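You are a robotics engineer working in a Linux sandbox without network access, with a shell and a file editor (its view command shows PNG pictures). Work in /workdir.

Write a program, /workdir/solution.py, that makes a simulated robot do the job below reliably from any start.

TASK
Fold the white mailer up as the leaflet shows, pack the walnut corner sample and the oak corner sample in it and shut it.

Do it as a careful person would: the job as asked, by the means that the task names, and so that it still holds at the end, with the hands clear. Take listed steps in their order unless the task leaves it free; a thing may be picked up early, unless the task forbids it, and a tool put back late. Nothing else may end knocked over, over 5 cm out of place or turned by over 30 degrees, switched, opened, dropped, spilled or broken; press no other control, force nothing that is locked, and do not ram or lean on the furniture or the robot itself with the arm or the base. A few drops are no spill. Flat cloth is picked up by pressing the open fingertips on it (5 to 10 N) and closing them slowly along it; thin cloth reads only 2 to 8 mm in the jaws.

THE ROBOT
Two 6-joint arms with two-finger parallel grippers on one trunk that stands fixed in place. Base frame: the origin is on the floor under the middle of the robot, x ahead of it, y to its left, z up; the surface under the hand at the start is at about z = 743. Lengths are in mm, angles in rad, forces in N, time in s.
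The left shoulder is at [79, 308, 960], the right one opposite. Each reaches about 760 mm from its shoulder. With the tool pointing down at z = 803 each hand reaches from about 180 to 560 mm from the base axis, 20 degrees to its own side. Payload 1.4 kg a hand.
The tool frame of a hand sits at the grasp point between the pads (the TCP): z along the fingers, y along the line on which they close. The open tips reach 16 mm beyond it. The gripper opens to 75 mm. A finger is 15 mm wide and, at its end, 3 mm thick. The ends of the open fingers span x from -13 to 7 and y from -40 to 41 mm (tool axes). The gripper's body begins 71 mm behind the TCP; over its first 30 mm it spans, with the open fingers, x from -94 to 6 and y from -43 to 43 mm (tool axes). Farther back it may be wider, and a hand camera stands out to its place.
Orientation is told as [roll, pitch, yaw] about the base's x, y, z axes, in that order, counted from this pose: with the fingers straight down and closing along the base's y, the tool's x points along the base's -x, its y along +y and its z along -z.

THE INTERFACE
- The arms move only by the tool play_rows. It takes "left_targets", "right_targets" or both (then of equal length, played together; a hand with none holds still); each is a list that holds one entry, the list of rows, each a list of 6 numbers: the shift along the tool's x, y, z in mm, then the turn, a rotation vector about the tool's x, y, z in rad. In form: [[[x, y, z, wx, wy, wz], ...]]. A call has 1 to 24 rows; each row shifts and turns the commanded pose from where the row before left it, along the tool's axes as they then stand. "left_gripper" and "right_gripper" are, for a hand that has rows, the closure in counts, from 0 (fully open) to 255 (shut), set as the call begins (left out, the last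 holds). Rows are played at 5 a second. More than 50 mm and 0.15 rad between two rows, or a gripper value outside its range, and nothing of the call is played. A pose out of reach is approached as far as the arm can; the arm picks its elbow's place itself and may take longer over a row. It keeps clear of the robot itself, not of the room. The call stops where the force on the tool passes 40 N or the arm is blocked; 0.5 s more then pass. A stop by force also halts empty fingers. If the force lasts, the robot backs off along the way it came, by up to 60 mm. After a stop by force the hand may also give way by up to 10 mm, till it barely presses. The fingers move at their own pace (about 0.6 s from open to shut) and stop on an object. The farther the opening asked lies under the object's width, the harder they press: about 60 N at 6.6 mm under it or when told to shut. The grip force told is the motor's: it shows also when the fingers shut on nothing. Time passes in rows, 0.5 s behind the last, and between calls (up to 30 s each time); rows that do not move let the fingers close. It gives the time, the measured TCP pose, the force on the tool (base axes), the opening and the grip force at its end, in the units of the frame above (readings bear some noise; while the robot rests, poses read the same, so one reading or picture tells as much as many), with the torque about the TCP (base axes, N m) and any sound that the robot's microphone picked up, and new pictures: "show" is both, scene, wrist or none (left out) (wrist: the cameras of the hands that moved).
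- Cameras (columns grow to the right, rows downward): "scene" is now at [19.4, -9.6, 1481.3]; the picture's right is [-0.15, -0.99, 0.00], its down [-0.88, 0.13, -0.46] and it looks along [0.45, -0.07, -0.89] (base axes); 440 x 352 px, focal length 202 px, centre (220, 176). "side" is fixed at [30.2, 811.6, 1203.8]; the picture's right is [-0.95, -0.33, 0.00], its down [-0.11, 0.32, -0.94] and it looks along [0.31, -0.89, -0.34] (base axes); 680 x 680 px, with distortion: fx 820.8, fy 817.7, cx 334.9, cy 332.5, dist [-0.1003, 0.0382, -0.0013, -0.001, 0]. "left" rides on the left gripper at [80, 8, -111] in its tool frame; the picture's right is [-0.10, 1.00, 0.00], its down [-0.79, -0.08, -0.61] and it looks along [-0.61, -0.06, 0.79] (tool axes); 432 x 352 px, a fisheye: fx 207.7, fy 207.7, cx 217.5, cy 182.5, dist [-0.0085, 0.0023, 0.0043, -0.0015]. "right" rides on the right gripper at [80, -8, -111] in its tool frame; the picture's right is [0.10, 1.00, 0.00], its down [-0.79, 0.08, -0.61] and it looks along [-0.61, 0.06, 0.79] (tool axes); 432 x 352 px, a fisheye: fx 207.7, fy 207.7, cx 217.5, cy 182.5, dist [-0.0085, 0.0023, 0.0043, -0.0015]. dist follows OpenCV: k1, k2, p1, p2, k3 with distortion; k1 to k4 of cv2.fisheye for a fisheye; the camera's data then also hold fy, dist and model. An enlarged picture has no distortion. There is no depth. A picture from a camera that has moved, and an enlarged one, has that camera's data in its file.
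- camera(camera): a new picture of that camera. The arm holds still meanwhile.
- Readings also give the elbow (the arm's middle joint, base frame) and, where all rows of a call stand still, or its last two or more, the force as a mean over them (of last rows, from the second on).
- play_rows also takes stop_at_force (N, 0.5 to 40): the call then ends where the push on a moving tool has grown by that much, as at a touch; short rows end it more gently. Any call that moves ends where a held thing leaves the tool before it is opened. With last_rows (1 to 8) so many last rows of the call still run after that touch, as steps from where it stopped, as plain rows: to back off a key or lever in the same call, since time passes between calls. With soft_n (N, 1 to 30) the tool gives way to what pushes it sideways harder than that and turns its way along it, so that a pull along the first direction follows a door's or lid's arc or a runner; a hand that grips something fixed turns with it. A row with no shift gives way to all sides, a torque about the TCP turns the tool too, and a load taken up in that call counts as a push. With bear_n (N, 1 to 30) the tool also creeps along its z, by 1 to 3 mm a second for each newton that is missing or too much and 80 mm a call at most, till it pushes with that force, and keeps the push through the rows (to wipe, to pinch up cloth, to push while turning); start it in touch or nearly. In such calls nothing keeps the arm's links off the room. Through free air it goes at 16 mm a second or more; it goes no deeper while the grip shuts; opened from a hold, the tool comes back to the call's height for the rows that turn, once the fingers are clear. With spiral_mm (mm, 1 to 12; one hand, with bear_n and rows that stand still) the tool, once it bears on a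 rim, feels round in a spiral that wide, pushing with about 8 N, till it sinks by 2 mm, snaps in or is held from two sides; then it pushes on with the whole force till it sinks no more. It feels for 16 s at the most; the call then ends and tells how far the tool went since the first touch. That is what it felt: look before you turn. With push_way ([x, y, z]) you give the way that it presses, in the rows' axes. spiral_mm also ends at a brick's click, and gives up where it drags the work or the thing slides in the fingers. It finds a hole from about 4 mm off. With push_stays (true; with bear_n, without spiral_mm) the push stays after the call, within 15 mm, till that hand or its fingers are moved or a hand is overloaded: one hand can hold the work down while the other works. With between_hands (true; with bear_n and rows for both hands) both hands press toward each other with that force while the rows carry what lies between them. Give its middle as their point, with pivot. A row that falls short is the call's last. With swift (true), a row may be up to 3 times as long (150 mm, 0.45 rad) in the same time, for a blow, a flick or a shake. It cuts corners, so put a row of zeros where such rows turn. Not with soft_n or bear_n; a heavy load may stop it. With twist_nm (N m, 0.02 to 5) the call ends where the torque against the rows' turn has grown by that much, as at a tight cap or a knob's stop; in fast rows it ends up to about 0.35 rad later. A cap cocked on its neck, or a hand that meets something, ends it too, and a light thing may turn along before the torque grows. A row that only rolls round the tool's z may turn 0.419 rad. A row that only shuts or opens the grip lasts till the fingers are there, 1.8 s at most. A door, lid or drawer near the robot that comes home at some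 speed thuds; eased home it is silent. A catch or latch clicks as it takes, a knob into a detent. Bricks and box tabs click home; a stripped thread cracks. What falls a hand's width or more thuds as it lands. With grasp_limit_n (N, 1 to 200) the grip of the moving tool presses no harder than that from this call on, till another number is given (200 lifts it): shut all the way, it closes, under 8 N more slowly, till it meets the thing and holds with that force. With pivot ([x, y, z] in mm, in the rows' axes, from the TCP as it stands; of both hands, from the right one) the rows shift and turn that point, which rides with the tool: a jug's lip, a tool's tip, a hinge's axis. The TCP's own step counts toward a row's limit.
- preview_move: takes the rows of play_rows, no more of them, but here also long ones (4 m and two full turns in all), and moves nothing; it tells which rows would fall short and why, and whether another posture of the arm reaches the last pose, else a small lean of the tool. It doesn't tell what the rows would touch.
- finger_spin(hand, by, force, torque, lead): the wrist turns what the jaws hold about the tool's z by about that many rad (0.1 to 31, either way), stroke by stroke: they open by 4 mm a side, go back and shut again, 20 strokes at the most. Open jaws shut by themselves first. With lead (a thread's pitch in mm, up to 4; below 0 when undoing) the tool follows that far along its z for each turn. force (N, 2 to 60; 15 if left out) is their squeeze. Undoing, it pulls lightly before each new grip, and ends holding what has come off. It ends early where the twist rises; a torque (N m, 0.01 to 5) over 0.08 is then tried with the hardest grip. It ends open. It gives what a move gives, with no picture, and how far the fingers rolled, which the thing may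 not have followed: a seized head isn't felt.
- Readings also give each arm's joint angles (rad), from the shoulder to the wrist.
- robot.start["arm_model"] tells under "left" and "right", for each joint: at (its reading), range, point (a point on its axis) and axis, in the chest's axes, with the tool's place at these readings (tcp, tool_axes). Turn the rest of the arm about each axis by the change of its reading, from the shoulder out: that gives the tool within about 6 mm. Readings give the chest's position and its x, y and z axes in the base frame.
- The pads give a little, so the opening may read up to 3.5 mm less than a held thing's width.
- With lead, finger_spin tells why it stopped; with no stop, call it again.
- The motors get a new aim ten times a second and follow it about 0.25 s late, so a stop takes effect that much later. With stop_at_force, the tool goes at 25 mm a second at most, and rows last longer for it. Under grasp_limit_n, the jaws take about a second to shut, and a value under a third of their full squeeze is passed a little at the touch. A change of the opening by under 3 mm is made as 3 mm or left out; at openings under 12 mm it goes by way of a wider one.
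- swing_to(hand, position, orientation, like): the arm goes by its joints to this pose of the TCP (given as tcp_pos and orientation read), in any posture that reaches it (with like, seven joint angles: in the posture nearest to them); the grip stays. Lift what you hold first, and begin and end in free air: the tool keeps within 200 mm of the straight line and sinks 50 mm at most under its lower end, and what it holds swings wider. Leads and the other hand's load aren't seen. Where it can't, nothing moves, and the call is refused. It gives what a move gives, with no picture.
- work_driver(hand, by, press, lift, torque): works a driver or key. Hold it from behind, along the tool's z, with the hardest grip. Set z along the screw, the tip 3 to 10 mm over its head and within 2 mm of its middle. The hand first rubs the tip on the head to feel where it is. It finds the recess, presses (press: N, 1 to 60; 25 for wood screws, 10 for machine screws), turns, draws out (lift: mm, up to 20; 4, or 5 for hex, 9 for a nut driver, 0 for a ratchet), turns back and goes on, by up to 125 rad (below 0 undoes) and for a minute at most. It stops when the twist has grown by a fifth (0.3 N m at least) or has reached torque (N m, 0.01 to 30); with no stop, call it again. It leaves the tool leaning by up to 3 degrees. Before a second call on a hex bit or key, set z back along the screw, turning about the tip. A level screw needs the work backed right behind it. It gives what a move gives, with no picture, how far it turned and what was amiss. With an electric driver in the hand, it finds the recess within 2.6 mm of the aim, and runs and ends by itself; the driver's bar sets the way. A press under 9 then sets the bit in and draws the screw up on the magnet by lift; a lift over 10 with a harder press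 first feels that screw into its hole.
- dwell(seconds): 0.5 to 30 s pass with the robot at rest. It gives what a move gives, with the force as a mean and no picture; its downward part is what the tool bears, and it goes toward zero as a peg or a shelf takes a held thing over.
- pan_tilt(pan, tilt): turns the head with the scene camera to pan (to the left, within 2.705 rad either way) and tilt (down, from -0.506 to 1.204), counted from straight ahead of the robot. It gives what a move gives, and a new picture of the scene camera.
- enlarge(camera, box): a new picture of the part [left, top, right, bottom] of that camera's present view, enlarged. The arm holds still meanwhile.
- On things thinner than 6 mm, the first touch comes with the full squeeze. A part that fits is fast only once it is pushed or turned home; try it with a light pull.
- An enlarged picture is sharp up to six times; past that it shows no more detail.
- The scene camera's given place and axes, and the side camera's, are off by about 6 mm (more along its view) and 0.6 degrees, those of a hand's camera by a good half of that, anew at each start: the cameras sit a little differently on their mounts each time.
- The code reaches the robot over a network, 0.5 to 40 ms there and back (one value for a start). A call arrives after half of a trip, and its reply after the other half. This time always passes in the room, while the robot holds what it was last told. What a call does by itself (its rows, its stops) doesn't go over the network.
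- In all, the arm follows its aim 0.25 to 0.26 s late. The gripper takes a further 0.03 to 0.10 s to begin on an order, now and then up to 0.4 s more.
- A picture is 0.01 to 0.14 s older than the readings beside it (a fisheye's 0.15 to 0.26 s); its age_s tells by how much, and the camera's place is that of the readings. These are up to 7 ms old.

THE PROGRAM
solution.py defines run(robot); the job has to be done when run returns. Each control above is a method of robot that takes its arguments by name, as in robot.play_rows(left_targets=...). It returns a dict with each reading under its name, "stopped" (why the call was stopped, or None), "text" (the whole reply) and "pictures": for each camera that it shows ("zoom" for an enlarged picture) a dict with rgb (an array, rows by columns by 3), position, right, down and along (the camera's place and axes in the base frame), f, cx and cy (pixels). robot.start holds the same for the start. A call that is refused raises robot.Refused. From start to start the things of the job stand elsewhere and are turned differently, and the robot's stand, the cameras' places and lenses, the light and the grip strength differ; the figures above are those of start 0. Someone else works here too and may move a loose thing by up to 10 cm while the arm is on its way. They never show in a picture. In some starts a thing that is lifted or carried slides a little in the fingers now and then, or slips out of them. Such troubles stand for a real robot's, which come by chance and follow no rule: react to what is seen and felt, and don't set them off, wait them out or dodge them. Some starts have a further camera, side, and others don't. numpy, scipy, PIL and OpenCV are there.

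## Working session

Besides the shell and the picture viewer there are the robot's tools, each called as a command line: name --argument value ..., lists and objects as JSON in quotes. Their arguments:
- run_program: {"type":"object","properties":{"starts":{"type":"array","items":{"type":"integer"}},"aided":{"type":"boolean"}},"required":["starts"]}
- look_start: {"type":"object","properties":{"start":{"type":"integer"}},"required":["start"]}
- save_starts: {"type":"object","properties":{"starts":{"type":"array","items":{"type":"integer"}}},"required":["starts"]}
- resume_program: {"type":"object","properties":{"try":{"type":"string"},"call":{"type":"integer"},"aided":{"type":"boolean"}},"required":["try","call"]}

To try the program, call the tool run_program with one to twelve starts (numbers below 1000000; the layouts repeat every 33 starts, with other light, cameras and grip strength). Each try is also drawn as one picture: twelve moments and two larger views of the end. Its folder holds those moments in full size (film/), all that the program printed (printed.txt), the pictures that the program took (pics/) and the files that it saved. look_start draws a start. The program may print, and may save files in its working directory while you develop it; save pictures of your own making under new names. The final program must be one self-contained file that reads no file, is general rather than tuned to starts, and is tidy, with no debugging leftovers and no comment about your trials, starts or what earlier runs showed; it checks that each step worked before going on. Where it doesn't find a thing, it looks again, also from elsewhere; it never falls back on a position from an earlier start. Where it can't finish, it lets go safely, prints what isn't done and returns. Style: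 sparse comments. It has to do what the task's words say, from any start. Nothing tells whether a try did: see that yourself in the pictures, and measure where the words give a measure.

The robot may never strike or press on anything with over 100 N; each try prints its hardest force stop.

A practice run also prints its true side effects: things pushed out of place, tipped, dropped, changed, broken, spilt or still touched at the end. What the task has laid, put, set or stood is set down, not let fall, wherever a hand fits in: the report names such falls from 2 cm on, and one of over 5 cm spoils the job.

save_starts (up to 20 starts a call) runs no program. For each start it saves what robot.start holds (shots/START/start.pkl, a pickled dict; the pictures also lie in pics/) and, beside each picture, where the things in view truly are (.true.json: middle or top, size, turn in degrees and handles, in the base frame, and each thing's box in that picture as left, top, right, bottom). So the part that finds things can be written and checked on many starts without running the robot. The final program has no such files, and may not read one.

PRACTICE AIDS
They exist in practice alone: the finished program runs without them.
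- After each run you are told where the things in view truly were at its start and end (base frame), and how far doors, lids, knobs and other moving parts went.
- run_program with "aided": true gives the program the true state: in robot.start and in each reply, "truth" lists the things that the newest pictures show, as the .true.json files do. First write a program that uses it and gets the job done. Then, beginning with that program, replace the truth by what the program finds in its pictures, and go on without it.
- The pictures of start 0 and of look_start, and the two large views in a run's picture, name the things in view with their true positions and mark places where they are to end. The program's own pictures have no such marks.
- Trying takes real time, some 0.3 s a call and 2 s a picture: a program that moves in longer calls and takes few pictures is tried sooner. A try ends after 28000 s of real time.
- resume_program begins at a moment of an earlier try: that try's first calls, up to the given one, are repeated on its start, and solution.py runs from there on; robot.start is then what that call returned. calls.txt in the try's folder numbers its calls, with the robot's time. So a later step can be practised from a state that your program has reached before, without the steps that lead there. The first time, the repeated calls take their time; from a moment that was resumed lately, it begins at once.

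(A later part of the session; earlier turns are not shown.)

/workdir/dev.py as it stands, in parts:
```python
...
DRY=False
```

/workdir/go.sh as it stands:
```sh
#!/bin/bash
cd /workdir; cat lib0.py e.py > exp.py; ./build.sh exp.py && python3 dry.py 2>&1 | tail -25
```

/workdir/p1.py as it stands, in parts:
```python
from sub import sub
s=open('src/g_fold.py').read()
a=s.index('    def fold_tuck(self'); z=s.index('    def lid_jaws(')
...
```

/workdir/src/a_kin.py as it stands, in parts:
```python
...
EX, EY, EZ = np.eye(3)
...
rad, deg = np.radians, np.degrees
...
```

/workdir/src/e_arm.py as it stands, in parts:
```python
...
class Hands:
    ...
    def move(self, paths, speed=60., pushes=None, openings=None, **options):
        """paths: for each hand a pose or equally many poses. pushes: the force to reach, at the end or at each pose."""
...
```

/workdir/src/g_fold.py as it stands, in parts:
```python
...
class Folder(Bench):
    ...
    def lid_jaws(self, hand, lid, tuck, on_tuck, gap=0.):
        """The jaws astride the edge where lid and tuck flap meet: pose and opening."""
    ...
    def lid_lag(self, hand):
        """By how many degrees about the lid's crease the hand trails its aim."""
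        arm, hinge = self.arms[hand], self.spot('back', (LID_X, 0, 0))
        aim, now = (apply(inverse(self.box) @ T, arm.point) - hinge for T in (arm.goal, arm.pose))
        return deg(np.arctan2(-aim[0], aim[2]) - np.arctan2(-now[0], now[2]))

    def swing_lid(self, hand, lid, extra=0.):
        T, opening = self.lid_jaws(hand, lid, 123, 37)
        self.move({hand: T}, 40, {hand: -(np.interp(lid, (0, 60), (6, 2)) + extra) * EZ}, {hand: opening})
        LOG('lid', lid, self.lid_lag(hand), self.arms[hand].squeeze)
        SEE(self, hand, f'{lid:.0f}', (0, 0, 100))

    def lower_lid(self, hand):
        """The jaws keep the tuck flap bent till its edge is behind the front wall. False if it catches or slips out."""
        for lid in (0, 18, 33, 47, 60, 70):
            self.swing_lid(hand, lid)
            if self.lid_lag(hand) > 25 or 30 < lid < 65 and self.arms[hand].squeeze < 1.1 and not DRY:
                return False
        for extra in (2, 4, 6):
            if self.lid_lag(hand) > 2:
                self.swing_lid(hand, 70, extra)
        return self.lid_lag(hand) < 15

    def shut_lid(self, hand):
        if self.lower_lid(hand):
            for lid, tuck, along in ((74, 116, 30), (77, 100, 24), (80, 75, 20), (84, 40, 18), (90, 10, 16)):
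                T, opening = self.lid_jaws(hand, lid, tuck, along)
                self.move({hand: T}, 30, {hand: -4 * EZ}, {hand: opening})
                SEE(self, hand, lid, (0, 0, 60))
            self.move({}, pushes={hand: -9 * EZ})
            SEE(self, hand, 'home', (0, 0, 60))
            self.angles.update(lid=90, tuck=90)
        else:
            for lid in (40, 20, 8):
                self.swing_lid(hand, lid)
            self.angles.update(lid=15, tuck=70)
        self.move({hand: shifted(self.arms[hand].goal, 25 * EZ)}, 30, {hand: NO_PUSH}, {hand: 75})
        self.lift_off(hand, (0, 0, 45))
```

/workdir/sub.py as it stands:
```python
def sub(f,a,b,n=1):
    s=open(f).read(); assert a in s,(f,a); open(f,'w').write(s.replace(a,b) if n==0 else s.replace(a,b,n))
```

resume_program --try "122_start19" --call 720 --aided true

```text
start 19: the program ran to its end; ended at 1306 s after 65 calls; force stops 0; side effects: none; picture: runs/129_start19/film.png
truly, at the start (base frame, mm): white mailer middle [346.0, 83.0, 746.0], turned -81.0 degrees; walnut corner sample middle [447.0, 436.0, 754.0], turned 119.0 degrees; white mailer inside top [350.0, 84.0, 747.0], turned -81.0 degrees; oak corner sample middle [484.0, -266.0, 754.0], turned -152.0 degrees; white mailer left inner wall middle [313.0, 290.0, 746.0], turned to -0.0 degrees (shut 90.0, open 0.0); white mailer left wall top middle [318.0, 256.0, 746.0], turned to -0.0 degrees (shut 90.0, open 0.0); white mailer left outer wall middle [324.0, 221.0, 746.0], turned to 0.0 degrees (shut 90.0, open 0.0); white mailer left back ear middle [420.0, 232.0, 746.0], turned to 0.0 degrees (shut 90.0, open 0.0); white mailer right front ear middle [272.0, -65.0, 746.0], turned to -0.0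 degrees (shut 90.0, open 0.0); white mailer left front ear middle [229.0, 201.0, 746.0], turned to -0.0 degrees (shut 90.0, open 0.0); white mailer left lid wing middle [521.0, 233.0, 746.0], turned to 0.0 degrees (shut 90.0, open 0.0); white mailer right wall top middle [374.0, -90.0, 746.0], turned to -0.0 degrees (shut 90.0, open 0.0); white mailer right outer wall middle [369.0, -55.0, 746.0], turned to 0.0 degrees (shut 90.0, open 0.0); white mailer right inner wall middle [380.0, -123.0, 746.0], turned to -0.0 degrees (shut 90.0, open 0.0); white mailer back wall middle [443.0, 99.0, 746.0], turned to 0.0 degrees (shut 90.0, open 0.0); white mailer front wall middle [250.0, 67.0, 746.0], turned to 0.0 degrees (shut 90.0, open 0.0)
truly, at the end (base frame, mm): white mailer middle [402.0, 78.0, 746.0], turned -83.0 degrees; walnut corner sample middle [405.0, 53.0, 757.0], turned 97.0 degrees; white mailer inside top [406.0, 79.0, 747.0], turned -83.0 degrees; oak corner sample middle [409.0, 93.0, 757.0], turned -84.0 degrees; shirt mount middle [249.0, 733.0, 743.0], turned -83.0 degrees; white mailer left wall top middle [388.0, 183.0, 809.0], turned to 92.5 degrees (shut 90.0, open 0.0); white mailer left outer wall middle [388.0, 186.0, 778.0], turned to 89.6 degrees (shut 90.0, open 0.0); white mailer left lid wing middle [390.0, 174.0, 783.0], turned to 90.6 degrees (shut 90.0, open 0.0); white mailer right wall top middle [415.0, -26.0, 809.0], turned to 91.7 degrees (shut 90.0, open 0.0); white mailer right outer wall middle [416.0, -29.0, 778.0], turned to 89.6 degrees (shut 90.0, open 0.0); white mailer right inner wall middle [415.0, -22.0, 778.0], turned to 87.7 degrees (shut 90.0, open 0.0)
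truly, parts that move: white mailer left inner wall turns from 90 (shut) to 0 (open) degrees: -0 at the start, -0 to 86.8 on the way, 86.8 at the end; white mailer left wall top turns from 90 (shut) to 0 (open) degrees: -0 at the start, -0 to 92.6 on the way, 92.5 at the end; white mailer left outer wall turns from 90 (shut) to 0 (open) degrees: 0 at the start, 0 to 90.1 on the way, 89.6 at the end; white mailer left back ear turns from 90 (shut) to 0 (open) degrees: 0 at the start, 0 to 0 on the way, 0 at the end; white mailer right front ear turns from 90 (shut) to 0 (open) degrees: -0 at the start, -0 to -0 on the way, -0 at the end; white mailer left front ear turns from 90 (shut) to 0 (open) degrees: -0 at the start, -0 to -0 on the way, -0 at the end; white mailer left lid wing turns from 90 (shut) to 0 (open) degrees: 0 at the start, 0 to 90.7 on the way, 90.6 at the end; white mailer right wall top turns from 90 (shut) to 0 (open) degrees: -0 at the start, -0 to 91.7 on the way, 91.7 at the end
```

resume_program --try "128_start19" --call 900 --aided true

```text
start 19: the program ran to its end; ended at 1993 s after 275 calls; force stops 0; side effects: none; picture: runs/130_start19/film.png
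truly, at the start (base frame, mm): white mailer middle [346.0, 83.0, 746.0], turned -81.0 degrees; walnut corner sample middle [447.0, 436.0, 754.0], turned 119.0 degrees; white mailer inside top [350.0, 84.0, 747.0], turned -81.0 degrees; oak corner sample middle [484.0, -266.0, 754.0], turned -152.0 degrees; white mailer left inner wall middle [313.0, 290.0, 746.0], turned to -0.0 degrees (shut 90.0, open 0.0); white mailer left wall top middle [318.0, 256.0, 746.0], turned to -0.0 degrees (shut 90.0, open 0.0); white mailer left outer wall middle [324.0, 221.0, 746.0], turned to 0.0 degrees (shut 90.0, open 0.0); white mailer left back ear middle [420.0, 232.0, 746.0], turned to 0.0 degrees (shut 90.0, open 0.0); white mailer right front ear middle [272.0, -65.0, 746.0], turned to -0.0 degrees (shut 90.0, open 0.0); white mailer left front ear middle [229.0, 201.0, 746.0], turned to -0.0 degrees (shut 90.0, open 0.0); white mailer left lid wing middle [521.0, 233.0, 746.0], turned to 0.0 degrees (shut 90.0, open 0.0); white mailer right wall top middle [374.0, -90.0, 746.0], turned to -0.0 degrees (shut 90.0, open 0.0); white mailer right outer wall middle [369.0, -55.0, 746.0], turned to 0.0 degrees (shut 90.0, open 0.0); white mailer right inner wall middle [380.0, -123.0, 746.0], turned to -0.0 degrees (shut 90.0, open 0.0); white mailer back wall middle [443.0, 99.0, 746.0], turned to 0.0 degrees (shut 90.0, open 0.0); white mailer front wall middle [250.0, 67.0, 746.0], turned to 0.0 degrees (shut 90.0, open 0.0)
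truly, at the end (base frame, mm): white mailer middle [404.0, 74.0, 746.0], turned -83.0 degrees; walnut corner sample middle [388.0, 43.0, 757.0], turned 92.0 degrees; white mailer inside top [408.0, 75.0, 747.0], turned -83.0 degrees; oak corner sample middle [395.0, 92.0, 757.0], turned -86.0 degrees; shirt mount middle [249.0, 733.0, 743.0], turned -83.0 degrees; white mailer left wall top middle [391.0, 179.0, 809.0], turned to 92.2 degrees (shut 90.0, open 0.0); white mailer left outer wall middle [391.0, 182.0, 778.0], turned to 89.6 degrees (shut 90.0, open 0.0); white mailer left lid wing middle [391.0, 170.0, 794.0], turned to 89.8 degrees (shut 90.0, open 0.0); white mailer right wall top middle [418.0, -30.0, 809.0], turned to 91.3 degrees (shut 90.0, open 0.0); white mailer right outer wall middle [418.0, -33.0, 778.0], turned to 89.6 degrees (shut 90.0, open 0.0); white mailer right lid wing middle [415.0, -20.0, 794.0], turned to 95.4 degrees (shut 90.0, open 0.0); white mailer right inner wall middle [417.0, -26.0, 778.0], turned to 88.1 degrees (shut 90.0, open 0.0)
truly, parts that move: white mailer left inner wall turns from 90 (shut) to 0 (open) degrees: -0 at the start, -0 to 87.2 on the way, 87.2 at the end; white mailer left wall top turns from 90 (shut) to 0 (open) degrees: -0 at the start, -0 to 92.5 on the way, 92.2 at the end; white mailer left outer wall turns from 90 (shut) to 0 (open) degrees: 0 at the start, 0 to 90.4 on the way, 89.6 at the end; white mailer left back ear turns from 90 (shut) to 0 (open) degrees: 0 at the start, 0 to 0 on the way, 0 at the end; white mailer right front ear turns from 90 (shut) to 0 (open) degrees: -0 at the start, -0 to 89.6 on the way, 89.6 at the end; white mailer left front ear turns from 90 (shut)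 to 0 (open) degrees: -0 at the start, -0 to -0 on the way, -0 at the end; white mailer left lid wing turns from 90 (shut) to 0 (open) degrees: 0 at the start, 0 to 91.6 on the way, 89.8 at the end; white mailer right wall top turns from 90 (shut) to 0 (open) degrees: -0 at the start, -0 to 91.7 on the way, 91.3 at the end
```

```bash
cd /workdir && for r in 129 130; do grep -v -E "twist|\] lid |look" runs/${r}_start19/log.txt | cut -c1-130 | head -24; done
```

```text
[721] box 0 -0 0 t0 lid nan tuck nan edge nan nan
[721] STAGE shut the lid
[730] RELAXED right [ 4. -6. -1.] ['pinch_tuck', 'pinch', 'move', '<genexpr>']
[743] alone box 0 -1 -1 t1 lid 8 tuck 98 edge 46 192 | pads 11 176, 12 173, g 50.3
[748] on box 0 -1 -1 t0 lid 8 tuck 99 edge 46 192 | pads -4 176, 48 175, g 1.2
[753] 0 box -0 -4 -2 t0 lid 7 tuck 124 edge 47 191 | pads 21 168, 54 164, g 0.5
[755] 18 box -0 -4 -2 t0 lid 17 tuck 121 edge 25 187 | pads -1 158, 33 162, g 1.1
[757] 33 box -0 -4 -2 t0 lid 28 tuck 119 edge 1 176 | pads -20 144, 13 153, g 3.5
[759] 47 box -0 -4 -2 t0 lid 40 tuck 119 edge -20 161 | pads -3 140, -34 126, g 3.3
[761] 60 box 1 -5 -2 t0 lid 63 tuck 114 edge -52 119 | pads -21 103, -54 84, g 2.3
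[763] 70 box 3 -5 -2 t0 lid 74 tuck 112 edge -58 97 | pads -27 87, -56 62, g 3.2
[765] 74 box 3 -5 -2 t0 lid 73 tuck 108 edge -57 99 | pads -28 89, -59 68, g 3.9
[767] 77 box 3 -5 -2 t0 lid 74 tuck 101 edge -58 97 | pads -27 87, -65 70, g 0.6
[769] 80 box 3 -5 -2 t0 lid 80 tuck 98 edge -61 83 | pads -27 77, -72 64, g 0.2
[771] 84 box 3 -5 -2 t0 lid 84 tuck 95 edge -62 75 | pads -27 70, -79 63, g 0.9
[773] 90 box 3 -5 -2 t0 lid 90 tuck 90 edge -62 61 | pads -28 61, -80 57, g 0.3
[775] home box 3 -5 -2 t0 lid 91 tuck 89 edge -62 59 | pads -30 58, -82 56, g 0.8
[785] DONE
[785] FINAL left lid wing=90.6@37 right lid wing=93.4@37 lid=91.5@61 back wall=90.6@32 tuck flap=88.1@30 wal@11 oak@11
[901] box 0 0 0 t0 lid -1 tuck 50 edge 70 193
[901] STAGE shut the lid
[922] alone box -0 -0 1 t0 lid 10 tuck 98 edge 48 191 | pads 10 173, 11 171, g 50.2
[927] on box 1 -1 1 t0 lid 10 tuck 98 edge 46 191 | pads -3 175, 49 174, g 1.3
[932] 0 box 7 -13 2 t4 lid 21 tuck 120 edge 37 186 | pads 18 164, 52 160, g 1.8
[934] 18 box 7 -10 2 t0 lid 32 tuck 115 edge 3 173 | pads -16 146, 18 147, g 2.4
[936] 33 box 6 -8 2 t0 lid 42 tuck 112 edge -17 157 | pads -33 129, 0 137, g 2.9
[938] 47 box 6 -8 2 t0 lid 54 tuck 103 edge -35 137 | pads -16 122, -48 109, g 2.7
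[940] 60 box 7 -8 2 t0 lid 68 tuck 103 edge -48 111 | pads -24 99, -57 80, g 0.1
[942] 40 box 17 -10 1 t0 lid 54 tuck 91 edge -23 139 | pads -39 116, -7 127, g 2.4
[944] 20 box 26 -9 -0 t0 lid 46 tuck 86 edge -1 153 | pads -20 138, 14 140, g 1.6
[946] 8 box 30 -8 -1 t0 lid 42 tuck 88 edge 12 161 | pads -5 148, 28 145, g 0.8
[957] STAGE shut the lid
[957] BACK [ 54.4 -16.7] 0.19
[958] RELAXED left [ 3. -5. -0.] ['withdraw', 'withdraw', 'move', '<genexpr>']
[960] CROWDED left 255.46 ['bring_back', 'drag', 'reach']
[973] CROWDED left 180.46 ['bring_back', 'drag', 'rest']
[1006] STAGE shut the lid
[1026] alone box 0 -2 0 t0 lid 10 tuck 97 edge 46 192 | pads 11 173, 11 175, g 50.0
[1032] on box 0 -2 0 t0 lid 11 tuck 98 edge 44 192 | pads -5 175, 47 173, g 1.7
[1037] 0 box 4 -15 0 t3 lid 21 tuck 124 edge 32 186 | pads 16 163, 51 157, g 1.1
[1039] 18 box 4 -15 0 t0 lid 34 tuck 111 edge -2 171 | pads -19 146, 15 147, g 1.4
[1041] 33 box 4 -15 0 t0 lid 44 tuck 106 edge -21 155 | pads -2 136, -35 129, g 2.1
[1043] 47 box 4 -15 0 t0 lid 56 tuck 101 edge -39 135 | pads -18 119, -50 106, g 1.8
```

```bash
cd /workdir && python3 - <<'E'
from sub import sub
sub('src/g_fold.py','''        for lid in (0, 18, 33, 47, 60, 70):
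            self.swing_lid(hand, lid)
            if self.lid_lag(hand) > 25 or 30 < lid < 65 and self.arms[hand].squeeze < 1.1 and not DRY:
                return False
        for extra in (2, 4, 6):
            if self.lid_lag(hand) > 2:
                self.swing_lid(hand, 70, extra)
''','''        share = 1.
        for lid in (*np.linspace(self.angles['lid'] - 3, 60, 5), 70):
            self.swing_lid(hand, lid, share * np.interp(lid, (0, 60), (6, 2)))
            if self.lid_lag(hand) > 25 or 28 < lid < 55 and self.arms[hand].squeeze < 1.1 and not DRY:
                return False
            share = np.clip(share + (self.lid_lag(hand) + 4) / 12, 0.1, 1)
        for push in (4, 6, 8):
            if self.lid_lag(hand) > 2:
                self.swing_lid(hand, 70, push)
''')
sub('src/g_fold.py','''    def swing_lid(self, hand, lid, extra=0.):
        T, opening = self.lid_jaws(hand, lid, 123, 37)
        self.move({hand: T}, 40, {hand: -(np.interp(lid, (0, 60), (6, 2)) + extra) * EZ}, {hand: opening})
''','''    def swing_lid(self, hand, lid, push):
        T, opening = self.lid_jaws(hand, lid, 123, 37)
        self.move({hand: T}, 40, {hand: -push * EZ}, {hand: opening})
''')
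sub('src/g_fold.py','''            for lid in (40, 20, 8):
                self.swing_lid(hand, lid)
            self.angles.update(lid=15, tuck=70)
''','''            self.swing_lid(hand, 25, 1)
            self.angles.update(lid=25, tuck=70)
''')
E
cp e_lid.py e.py; ./go.sh
```

```text
CMD slab 21 left ['run:2512', 'full:2470', 'fold_up:2218', 'until:2015', 'attempt:2000', 'lock_left:2175', 'roll_side:1521']
TIGHT ['close_lid:2252', 'pinch_tuck:1613', 'pinch:1439'] left relax [-2. -4.  1.] gap 261 [ 68.  73. 223.]
dry ok
```

resume_program --try "128_start19" --call 900 --aided true

```text
start 19: the program ran to its end; ended at 1826 s after 182 calls; force stops 0; side effects: none; picture: runs/131_start19/film.png
truly, at the start (base frame, mm): white mailer middle [346.0, 83.0, 746.0], turned -81.0 degrees; walnut corner sample middle [447.0, 436.0, 754.0], turned 119.0 degrees; white mailer inside top [350.0, 84.0, 747.0], turned -81.0 degrees; oak corner sample middle [484.0, -266.0, 754.0], turned -152.0 degrees; white mailer left inner wall middle [313.0, 290.0, 746.0], turned to -0.0 degrees (shut 90.0, open 0.0); white mailer left wall top middle [318.0, 256.0, 746.0], turned to -0.0 degrees (shut 90.0, open 0.0); white mailer left outer wall middle [324.0, 221.0, 746.0], turned to 0.0 degrees (shut 90.0, open 0.0); white mailer left back ear middle [420.0, 232.0, 746.0], turned to 0.0 degrees (shut 90.0, open 0.0); white mailer right front ear middle [272.0, -65.0, 746.0], turned to -0.0 degrees (shut 90.0, open 0.0); white mailer left front ear middle [229.0, 201.0, 746.0], turned to -0.0 degrees (shut 90.0, open 0.0); white mailer left lid wing middle [521.0, 233.0, 746.0], turned to 0.0 degrees (shut 90.0, open 0.0); white mailer right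 wall top middle [374.0, -90.0, 746.0], turned to -0.0 degrees (shut 90.0, open 0.0); white mailer right outer wall middle [369.0, -55.0, 746.0], turned to 0.0 degrees (shut 90.0, open 0.0); white mailer right inner wall middle [380.0, -123.0, 746.0], turned to -0.0 degrees (shut 90.0, open 0.0); white mailer back wall middle [443.0, 99.0, 746.0], turned to 0.0 degrees (shut 90.0, open 0.0); white mailer front wall middle [250.0, 67.0, 746.0], turned to 0.0 degrees (shut 90.0, open 0.0)
truly, at the end (base frame, mm): white mailer middle [420.0, 69.0, 746.0], turned -82.0 degrees; walnut corner sample middle [412.0, 39.0, 757.0], turned 95.0 degrees; white mailer inside top [424.0, 69.0, 747.0], turned -82.0 degrees; oak corner sample middle [417.0, 82.0, 757.0], turned -84.0 degrees; shirt mount middle [249.0, 733.0, 743.0], turned -83.0 degrees; white mailer left wall top middle [406.0, 173.0, 809.0], turned to 92.4 degrees (shut 90.0, open 0.0); white mailer left outer wall middle [405.0, 176.0, 778.0], turned to 89.6 degrees (shut 90.0, open 0.0); white mailer right wall top middle [435.0, -35.0, 809.0], turned to 91.5 degrees (shut 90.0, open 0.0); white mailer left inner wall middle [406.0, 169.0, 778.0], turned to 86.9 degrees (shut 90.0, open 0.0); white mailer left lid wing middle [407.0, 165.0, 783.0], turned to 89.8 degrees (shut 90.0, open 0.0); white mailer right outer wall middle [435.0, -39.0, 778.0], turned to 89.6 degrees (shut 90.0, open 0.0); white mailer right inner wall middle [434.0, -32.0, 778.0], turned to 87.9 degrees (shut 90.0, open 0.0); white mailer right lid wing middle [433.0, -26.0, 783.0], turned to 93.7 degrees (shut 90.0, open 0.0)
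truly, parts that move: white mailer left inner wall turns from 90 (shut) to 0 (open) degrees: -0 at the start, -0 to 86.9 on the way, 86.9 at the end; white mailer left wall top turns from 90 (shut) to 0 (open) degrees: -0 at the start, -0 to 92.5 on the way, 92.4 at the end; white mailer left outer wall turns from 90 (shut) to 0 (open) degrees: 0 at the start, 0 to 90.4 on the way, 89.6 at the end; white mailer left back ear turns from 90 (shut) to 0 (open) degrees: 0 at the start, 0 to 0 on the way, 0 at the end; white mailer right front ear turns from 90 (shut) to 0 (open) degrees: -0 at the start, -0 to 89.6 on the way, 89.6 at the end; white mailer left front ear turns from 90 (shut) to 0 (open) degrees: -0 at the start, -0 to -0 on the way, -0 at the end; white mailer left lid wing turns from 90 (shut) to 0 (open) degrees: 0 at the start, 0 to 90 on the way, 89.8 at the end; white mailer right wall top turns from 90 (shut) to 0 (open) degrees: -0 at the start, -0 to 91.6 on the way, 91.5 at the end
```

```bash
cd /workdir && for r in 131; do grep -v -E "twist|look" runs/${r}_start19/log.txt | cut -c1-130 | head -26; done; head -c 2500 runs/122_start27/log.txt | tail -c 1800; echo; sed -n '/STAGE put/,$p' runs/122_start23/log.txt | cut -c1-200 | head -40
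```

```text
[901] box 0 0 0 t0 lid -1 tuck 50 edge 70 193
[901] STAGE shut the lid
[921] alone box 0 -1 1 t0 lid 9 tuck 99 edge 48 191 | pads 11 174, 12 171, g 50.1
[926] on box 1 -1 1 t0 lid 9 tuck 99 edge 49 191 | pads -1 175, 51 174, g 1.4
[930] STOPPED stopped in row 3 (left hand): the held thing left the tool; the comman [0.2, 1.7, 2.0] [0.0, -0.5, 0.4]
[931] lid 4.51 -11.99 1.4
[932] 5 box 4 -9 1 t0 lid 19 tuck 116 edge 30 187 | pads 41 160, 6 163, g 1.4
[933] lid 18.38 -4.25 1.2
[934] 18 box 4 -9 1 t0 lid 25 tuck 107 edge 16 181 | pads -7 159, 27 163, g 1.2
[935] lid 32.25 -3.26 0.5
[936] 32 box 4 -9 1 t0 lid 37 tuck 106 edge -7 167 | pads -26 140, 7 149, g 0.5
[937] lid 25 -3.13 0.3
[938] 25 box 4 -9 1 t0 lid 31 tuck 112 edge 6 175 | pads -15 150, 19 156, g 0.3
[947] STAGE shut the lid
[947] BACK [ 28.3 -17.7] 1.95
[948] RELAXED left [ 3. -7.  0.] ['withdraw', 'withdraw', 'move', '<genexpr>']
[992] alone box -0 -1 1 t0 lid 10 tuck 98 edge 44 191 | pads 15 173, 15 176, g 50.2
[999] on box 1 -1 1 t0 lid 11 tuck 98 edge 45 191 | pads -4 174, 47 173, g 1.3
[1003] lid 6.21 -12.2 1.4
[1004] 6 box 5 -8 1 t0 lid 21 tuck 118 edge 25 185 | pads 36 158, 5 161, g 1.4
[1005] lid 19.65 -6.11 0.9
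[1006] 20 box 5 -8 1 t0 lid 28 tuck 107 edge 11 177 | pads -12 155, 22 159, g 0.9
[1007] lid 33.1 -4.16 0.9
[1008] 33 box 5 -8 1 t0 lid 39 tuck 105 edge -10 163 | pads -29 138, 5 147, g 0.9
[1009] lid 25 -4.32 1.2
[1010] 25 box 6 -8 1 t0 lid 32 tuck 110 edge 4 173 | pads -16 148, 18 154, g 1.2
290.1  752.9] 13.75 0.78 0.97
[68] sample [660.1 201.7 752.9] -69.25 0.73 0.97
[68] STAGE put the samples aside
[68] shift right [ 224.7 -290.1] [ 270. -500.] 15.75
[68] RELAXED right [-0. 34.  0.] ['shift_sample', 'pick', 'reach', 'travel']
[73] sample [ 224.4 -290.7  752.9] 14.5 0.85 0.98
[73] TROUBLE a place is out of the right hand's reach ['<lambda>:2048', 'park:1827', 'shift_sample:1802', 'pick:1738', 'move:873', '<genexpr>:870', 'reachable:795']
[78] sample [ 224.7 -290.1  752.9] 13.0 0.78 0.97
[79] sample [660.1 201.7 752.9] -69.25 0.73 0.97
[79] STAGE put the samples aside
[79] shift right [ 224.7 -290.1] [ 270. -500.] 15.14
[79] RELAXED right [-0. 34.  0.] ['shift_sample', 'pick', 'reach', 'travel']
[84] sample [ 224.4 -291.1  752.9] 14.5 0.86 0.97
[84] TROUBLE a place is out of the right hand's reach ['<lambda>:2048', 'park:1827', 'shift_sample:1802', 'pick:1738', 'move:873', '<genexpr>:870', 'reachable:795']
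[89] sample [ 224.7 -290.1  752.9] 13.75 0.78 0.97
[90] sample [660.5 201.9 752.9] -68.5 0.72 0.97
[90] STAGE put the samples aside
[90] shift right [ 224.7 -290.1] [ 270. -500.] 15.75
[90] RELAXED right [-0. 34.  0.] ['shift_sample', 'pick', 'reach', 'travel']
[95] sample [ 224.3 -290.2  752.9] 14.5 0.86 0.97
[95] TROUBLE a place is out of the right hand's reach ['<lambda>:2048', 'park:1827', 'shift_sample:1802', 'pick:1738', 'move:873', '<genexpr>:870', 'reachable:795']
[100] sample [ 224.7 -290.1  752.9] 13.0 0.78 0.97
[101] sample [660.1 201.7 752.9] -69.25 0.72 0.97
[101] STAGE put the samples aside
[101] shift right [ 224.7 -290.1] [ 270. -500.] 15.14
[101] RELAXED right [-0. 34.  0.] ['shift_sample', 'pick', 'reach', 'travel']
[106] sample [ 224.4 -291.1  752.9] 14.5 0.87 0.98
[106] TROUBLE a place is out of the right hand's reach ['<lambda>:2048'
[55] STAGE put the samples aside
[55] shift left [613.4 256.8] [410.  -29.8] 31.33
[61] sample [614.8 256.4 750.8] -164.0 0.62 0.94
[64] picked 27.0 [ 13.4 -25.4   0.9] 1.64
[74] TEXT left hand out of reach, approached as far as the arm can: row 1 (row 1: the arm can't take that pose from this posture; short by 0.0 mm and 0.052 rad)
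[81] sample [411.  -28.  753.8] 177.0 0.76 0.96
[82] sample [ 453.4 -450.3  750.8] -176.0 0.66 0.98
[82] STAGE put the samples aside
[82] shift right [411. -28.] [ 315. -485.] 35.93
[88] sample [410.8 -27.8 753.8] 177.75 0.66 0.89
[91] picked 27.3 [ 10.2 -27.8  -0.6] 1.08
[107] sample [ 316.2 -480.8  750.8] -151.5 0.74 0.97
[108] sample [ 453.4 -450.3  750.8] -176.0 0.66 0.98
[108] STAGE slide the mailer within reach
[108] slide 8 39 [ 1. -1.  0.]
[121] slid [ 0.8  2.3 -1.7] [-1.  -3.6 -2. ]
[122] slid [ 0.8 -2.2 -1.3] [-1.6 -3.6 -1.7]
[123] slid [ 2.4 -5.1 -0.9] [-2.6 -2.  -1.5]
[124] RELAXED right [-6. -2.  1.] ['<lambda>', 'slide', 'move', '<genexpr>']
[135] blank [396.7 -47.8 752.1] 93.92 0.83 263
[135] STAGE slide the mailer within reach
[135] slide 2 33 [ 1. -1.  0.]
[142] RELAXED right [-10.  -2.   1.] ['<lambda>', 'slide', 'reach', 'travel']
[149] slid [ 2.2  3.1 -0.4] [-3.3 -5.2  1.6]
[150] slid [ 0.4  2.1 -0.3] [-4.7 -6.9  2. ]
[151] slid [-0.5  1.6 -0.2] [-5.3 -6.2  2. ]
[152] RELAXED right [-8. -2.  1.] ['<lambda>', 'slide', 'move', '<genexpr>']
[163] blank [389.6 -42.6 752.2] 92.37 0.84 273
[163] STAGE slide the mailer within reach
[163] slide 0 33 [1. 1. 0.]
[163] TROUBLE the mailer is out of reach ['<lambda>:2050', 'slide:1931']
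[170] blank [389.6 -42.6 752.2] 92.37 0.84 274
[170] STAGE slide the mailer within reach
[170] slide 0 33 [1. 1. 0.]
[170] TROUBLE the mailer is out of reach ['<lambda>:2050', 'slide:1931']
[177] blank [389.6 -42.6 752.2] 92.37 0.84 273
[177] STAGE slide the mailer within reach
[177] slide 0 33 [1. 1. 0.]
[177] TROUBLE the mailer is out of reach ['<lambda>:2050', 'slide:1931']
[184] blank [389.6 -42.6 752.2] 92.37 0.84 274
```

```bash
cd /workdir && python3 - <<'E'
from sub import sub
sub('src/g_fold.py','''        share = 1.
        for lid in (*np.linspace(self.angles['lid'] - 3, 60, 5), 70):
            self.swing_lid(hand, lid, share * np.interp(lid, (0, 60), (6, 2)))
            if self.lid_lag(hand) > 25 or 28 < lid < 55 and self.arms[hand].squeeze < 1.1 and not DRY:
                return False
            share = np.clip(share + (self.lid_lag(hand) + 4) / 12, 0.1, 1)
''','''        slack = 0.
        for lid in (*np.linspace(self.angles['lid'], 60, 5), 70):
            self.swing_lid(hand, lid, np.interp(lid, (0, 60), (6, 2)), slack)
            if self.lid_lag(hand) > 25 or 28 < lid < 55 and self.arms[hand].squeeze < 1 and not DRY:
                return False
            slack = np.clip(-(self.lid_lag(hand) + 7) / 5, slack, 1)
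''')
sub('src/g_fold.py','''    def swing_lid(self, hand, lid, push):
        T, opening = self.lid_jaws(hand, lid, 123, 37)
        self.move({hand: T}, 40, {hand: -push * EZ}, {hand: opening})
''','''    def swing_lid(self, hand, lid, push, slack=0.):
        """A lid with a slack crease would flee from a downward push, so it is pushed toward that crease."""
        T, opening = self.lid_jaws(hand, lid, 123 + 5 * slack, 37)
        way = rad(slack * lid)
        self.move({hand: T}, 40, {hand: push * (1 - slack / 4) * self.way((np.sin(way), 0, -np.cos(way)))}, {hand: opening})
''')
sub('src/g_fold.py','self.swing_lid(hand, 70, push)','self.swing_lid(hand, 70, push, slack / 3)')
E
cp e_lid.py e.py; ./go.sh
```

```text
CMD slab 21 left ['run:2514', 'full:2472', 'fold_up:2220', 'until:2017', 'attempt:2002', 'lock_left:2177', 'roll_side:1521']
TIGHT ['close_lid:2254', 'pinch_tuck:1613', 'pinch:1439'] left relax [-2. -4.  1.] gap 261 [ 68.  73. 223.]
dry ok
```

resume_program --try "128_start19" --call 900 --aided true

```text
start 19: the program ran to its end; ended at 2245 s after 425 calls; force stops 0; side effects: none; picture: runs/132_start19/film.png
truly, at the start (base frame, mm): white mailer middle [346.0, 83.0, 746.0], turned -81.0 degrees; walnut corner sample middle [447.0, 436.0, 754.0], turned 119.0 degrees; white mailer inside top [350.0, 84.0, 747.0], turned -81.0 degrees; oak corner sample middle [484.0, -266.0, 754.0], turned -152.0 degrees; white mailer left inner wall middle [313.0, 290.0, 746.0], turned to -0.0 degrees (shut 90.0, open 0.0); white mailer left wall top middle [318.0, 256.0, 746.0], turned to -0.0 degrees (shut 90.0, open 0.0); white mailer left outer wall middle [324.0, 221.0, 746.0], turned to 0.0 degrees (shut 90.0, open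 0.0); white mailer left back ear middle [420.0, 232.0, 746.0], turned to 0.0 degrees (shut 90.0, open 0.0); white mailer right front ear middle [272.0, -65.0, 746.0], turned to -0.0 degrees (shut 90.0, open 0.0); white mailer left front ear middle [229.0, 201.0, 746.0], turned to -0.0 degrees (shut 90.0, open 0.0); white mailer left lid wing middle [521.0, 233.0, 746.0], turned to 0.0 degrees (shut 90.0, open 0.0); white mailer right wall top middle [374.0, -90.0, 746.0], turned to -0.0 degrees (shut 90.0, open 0.0); white mailer right outer wall middle [369.0, -55.0, 746.0], turned to 0.0 degrees (shut 90.0, open 0.0); white mailer right inner wall middle [380.0, -123.0, 746.0], turned to -0.0 degrees (shut 90.0, open 0.0); white mailer back wall middle [443.0, 99.0, 746.0], turned to 0.0 degrees (shut 90.0, open 0.0); white mailer front wall middle [250.0, 67.0, 746.0], turned to 0.0 degrees (shut 90.0, open 0.0)
truly, at the end (base frame, mm): white mailer middle [419.0, 61.0, 746.0], turned -87.0 degrees; walnut corner sample middle [399.0, 23.0, 757.0], turned 89.0 degrees; white mailer inside top [423.0, 61.0, 747.0], turned -87.0 degrees; oak corner sample middle [407.0, 69.0, 757.0], turned -91.0 degrees; white mailer left lid wing middle [443.0, 159.0, 869.0], turned to 89.8 degrees (shut 90.0, open 0.0); white mailer left wall top middle [413.0, 166.0, 809.0], turned to 92.5 degrees (shut 90.0, open 0.0); white mailer left outer wall middle [413.0, 169.0, 778.0], turned to 89.6 degrees (shut 90.0, open 0.0); white mailer left inner wall middle [414.0, 162.0, 778.0], turned to 86.9 degrees (shut 90.0, open 0.0); white mailer tuck flap middle [429.0, 61.0, 940.0], turned to 66.6 degrees (shut 90.0, open 0.0); white mailer lid middle [471.0, 64.0, 872.0], turned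 to 13.0 degrees (shut 90.0, open 0.0); white mailer front wall middle [352.0, 57.0, 777.0], turned to 89.5 degrees (shut 90.0, open 0.0); white mailer back wall middle [486.0, 64.0, 778.0], turned to 89.9 degrees (shut 90.0, open 0.0); white mailer right lid wing middle [453.0, -33.0, 869.0], turned to 94.3 degrees (shut 90.0, open 0.0); packing work board middle [476.0, 2.0, 740.0], turned -81.0 degrees; white mailer right wall top middle [425.0, -44.0, 809.0], turned to 91.4 degrees (shut 90.0, open 0.0); white mailer right inner wall middle [425.0, -40.0, 778.0], turned to 87.9 degrees (shut 90.0, open 0.0)
truly, parts that move: white mailer left inner wall turns from 90 (shut) to 0 (open) degrees: -0 at the start, -0 to 86.9 on the way, 86.9 at the end; white mailer left wall top turns from 90 (shut) to 0 (open) degrees: -0 at the start, -0 to 92.5 on the way, 92.5 at the end; white mailer left outer wall turns from 90 (shut) to 0 (open) degrees: 0 at the start, 0 to 90.4 on the way, 89.6 at the end; white mailer left back ear turns from 90 (shut) to 0 (open) degrees: 0 at the start, 0 to 0 on the way, 0 at the end; white mailer right front ear turns from 90 (shut) to 0 (open) degrees: -0 at the start, -0 to 89.6 on the way, 89.6 at the end; white mailer left front ear turns from 90 (shut) to 0 (open) degrees: -0 at the start, -0 to -0 on the way, -0 at the end; white mailer left lid wing turns from 90 (shut) to 0 (open) degrees: 0 at the start, 0 to 90 on the way, 89.8 at the end; white mailer right wall top turns from 90 (shut) to 0 (open) degrees: -0 at the start, -0 to 91.6 on the way, 91.4 at the end
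```

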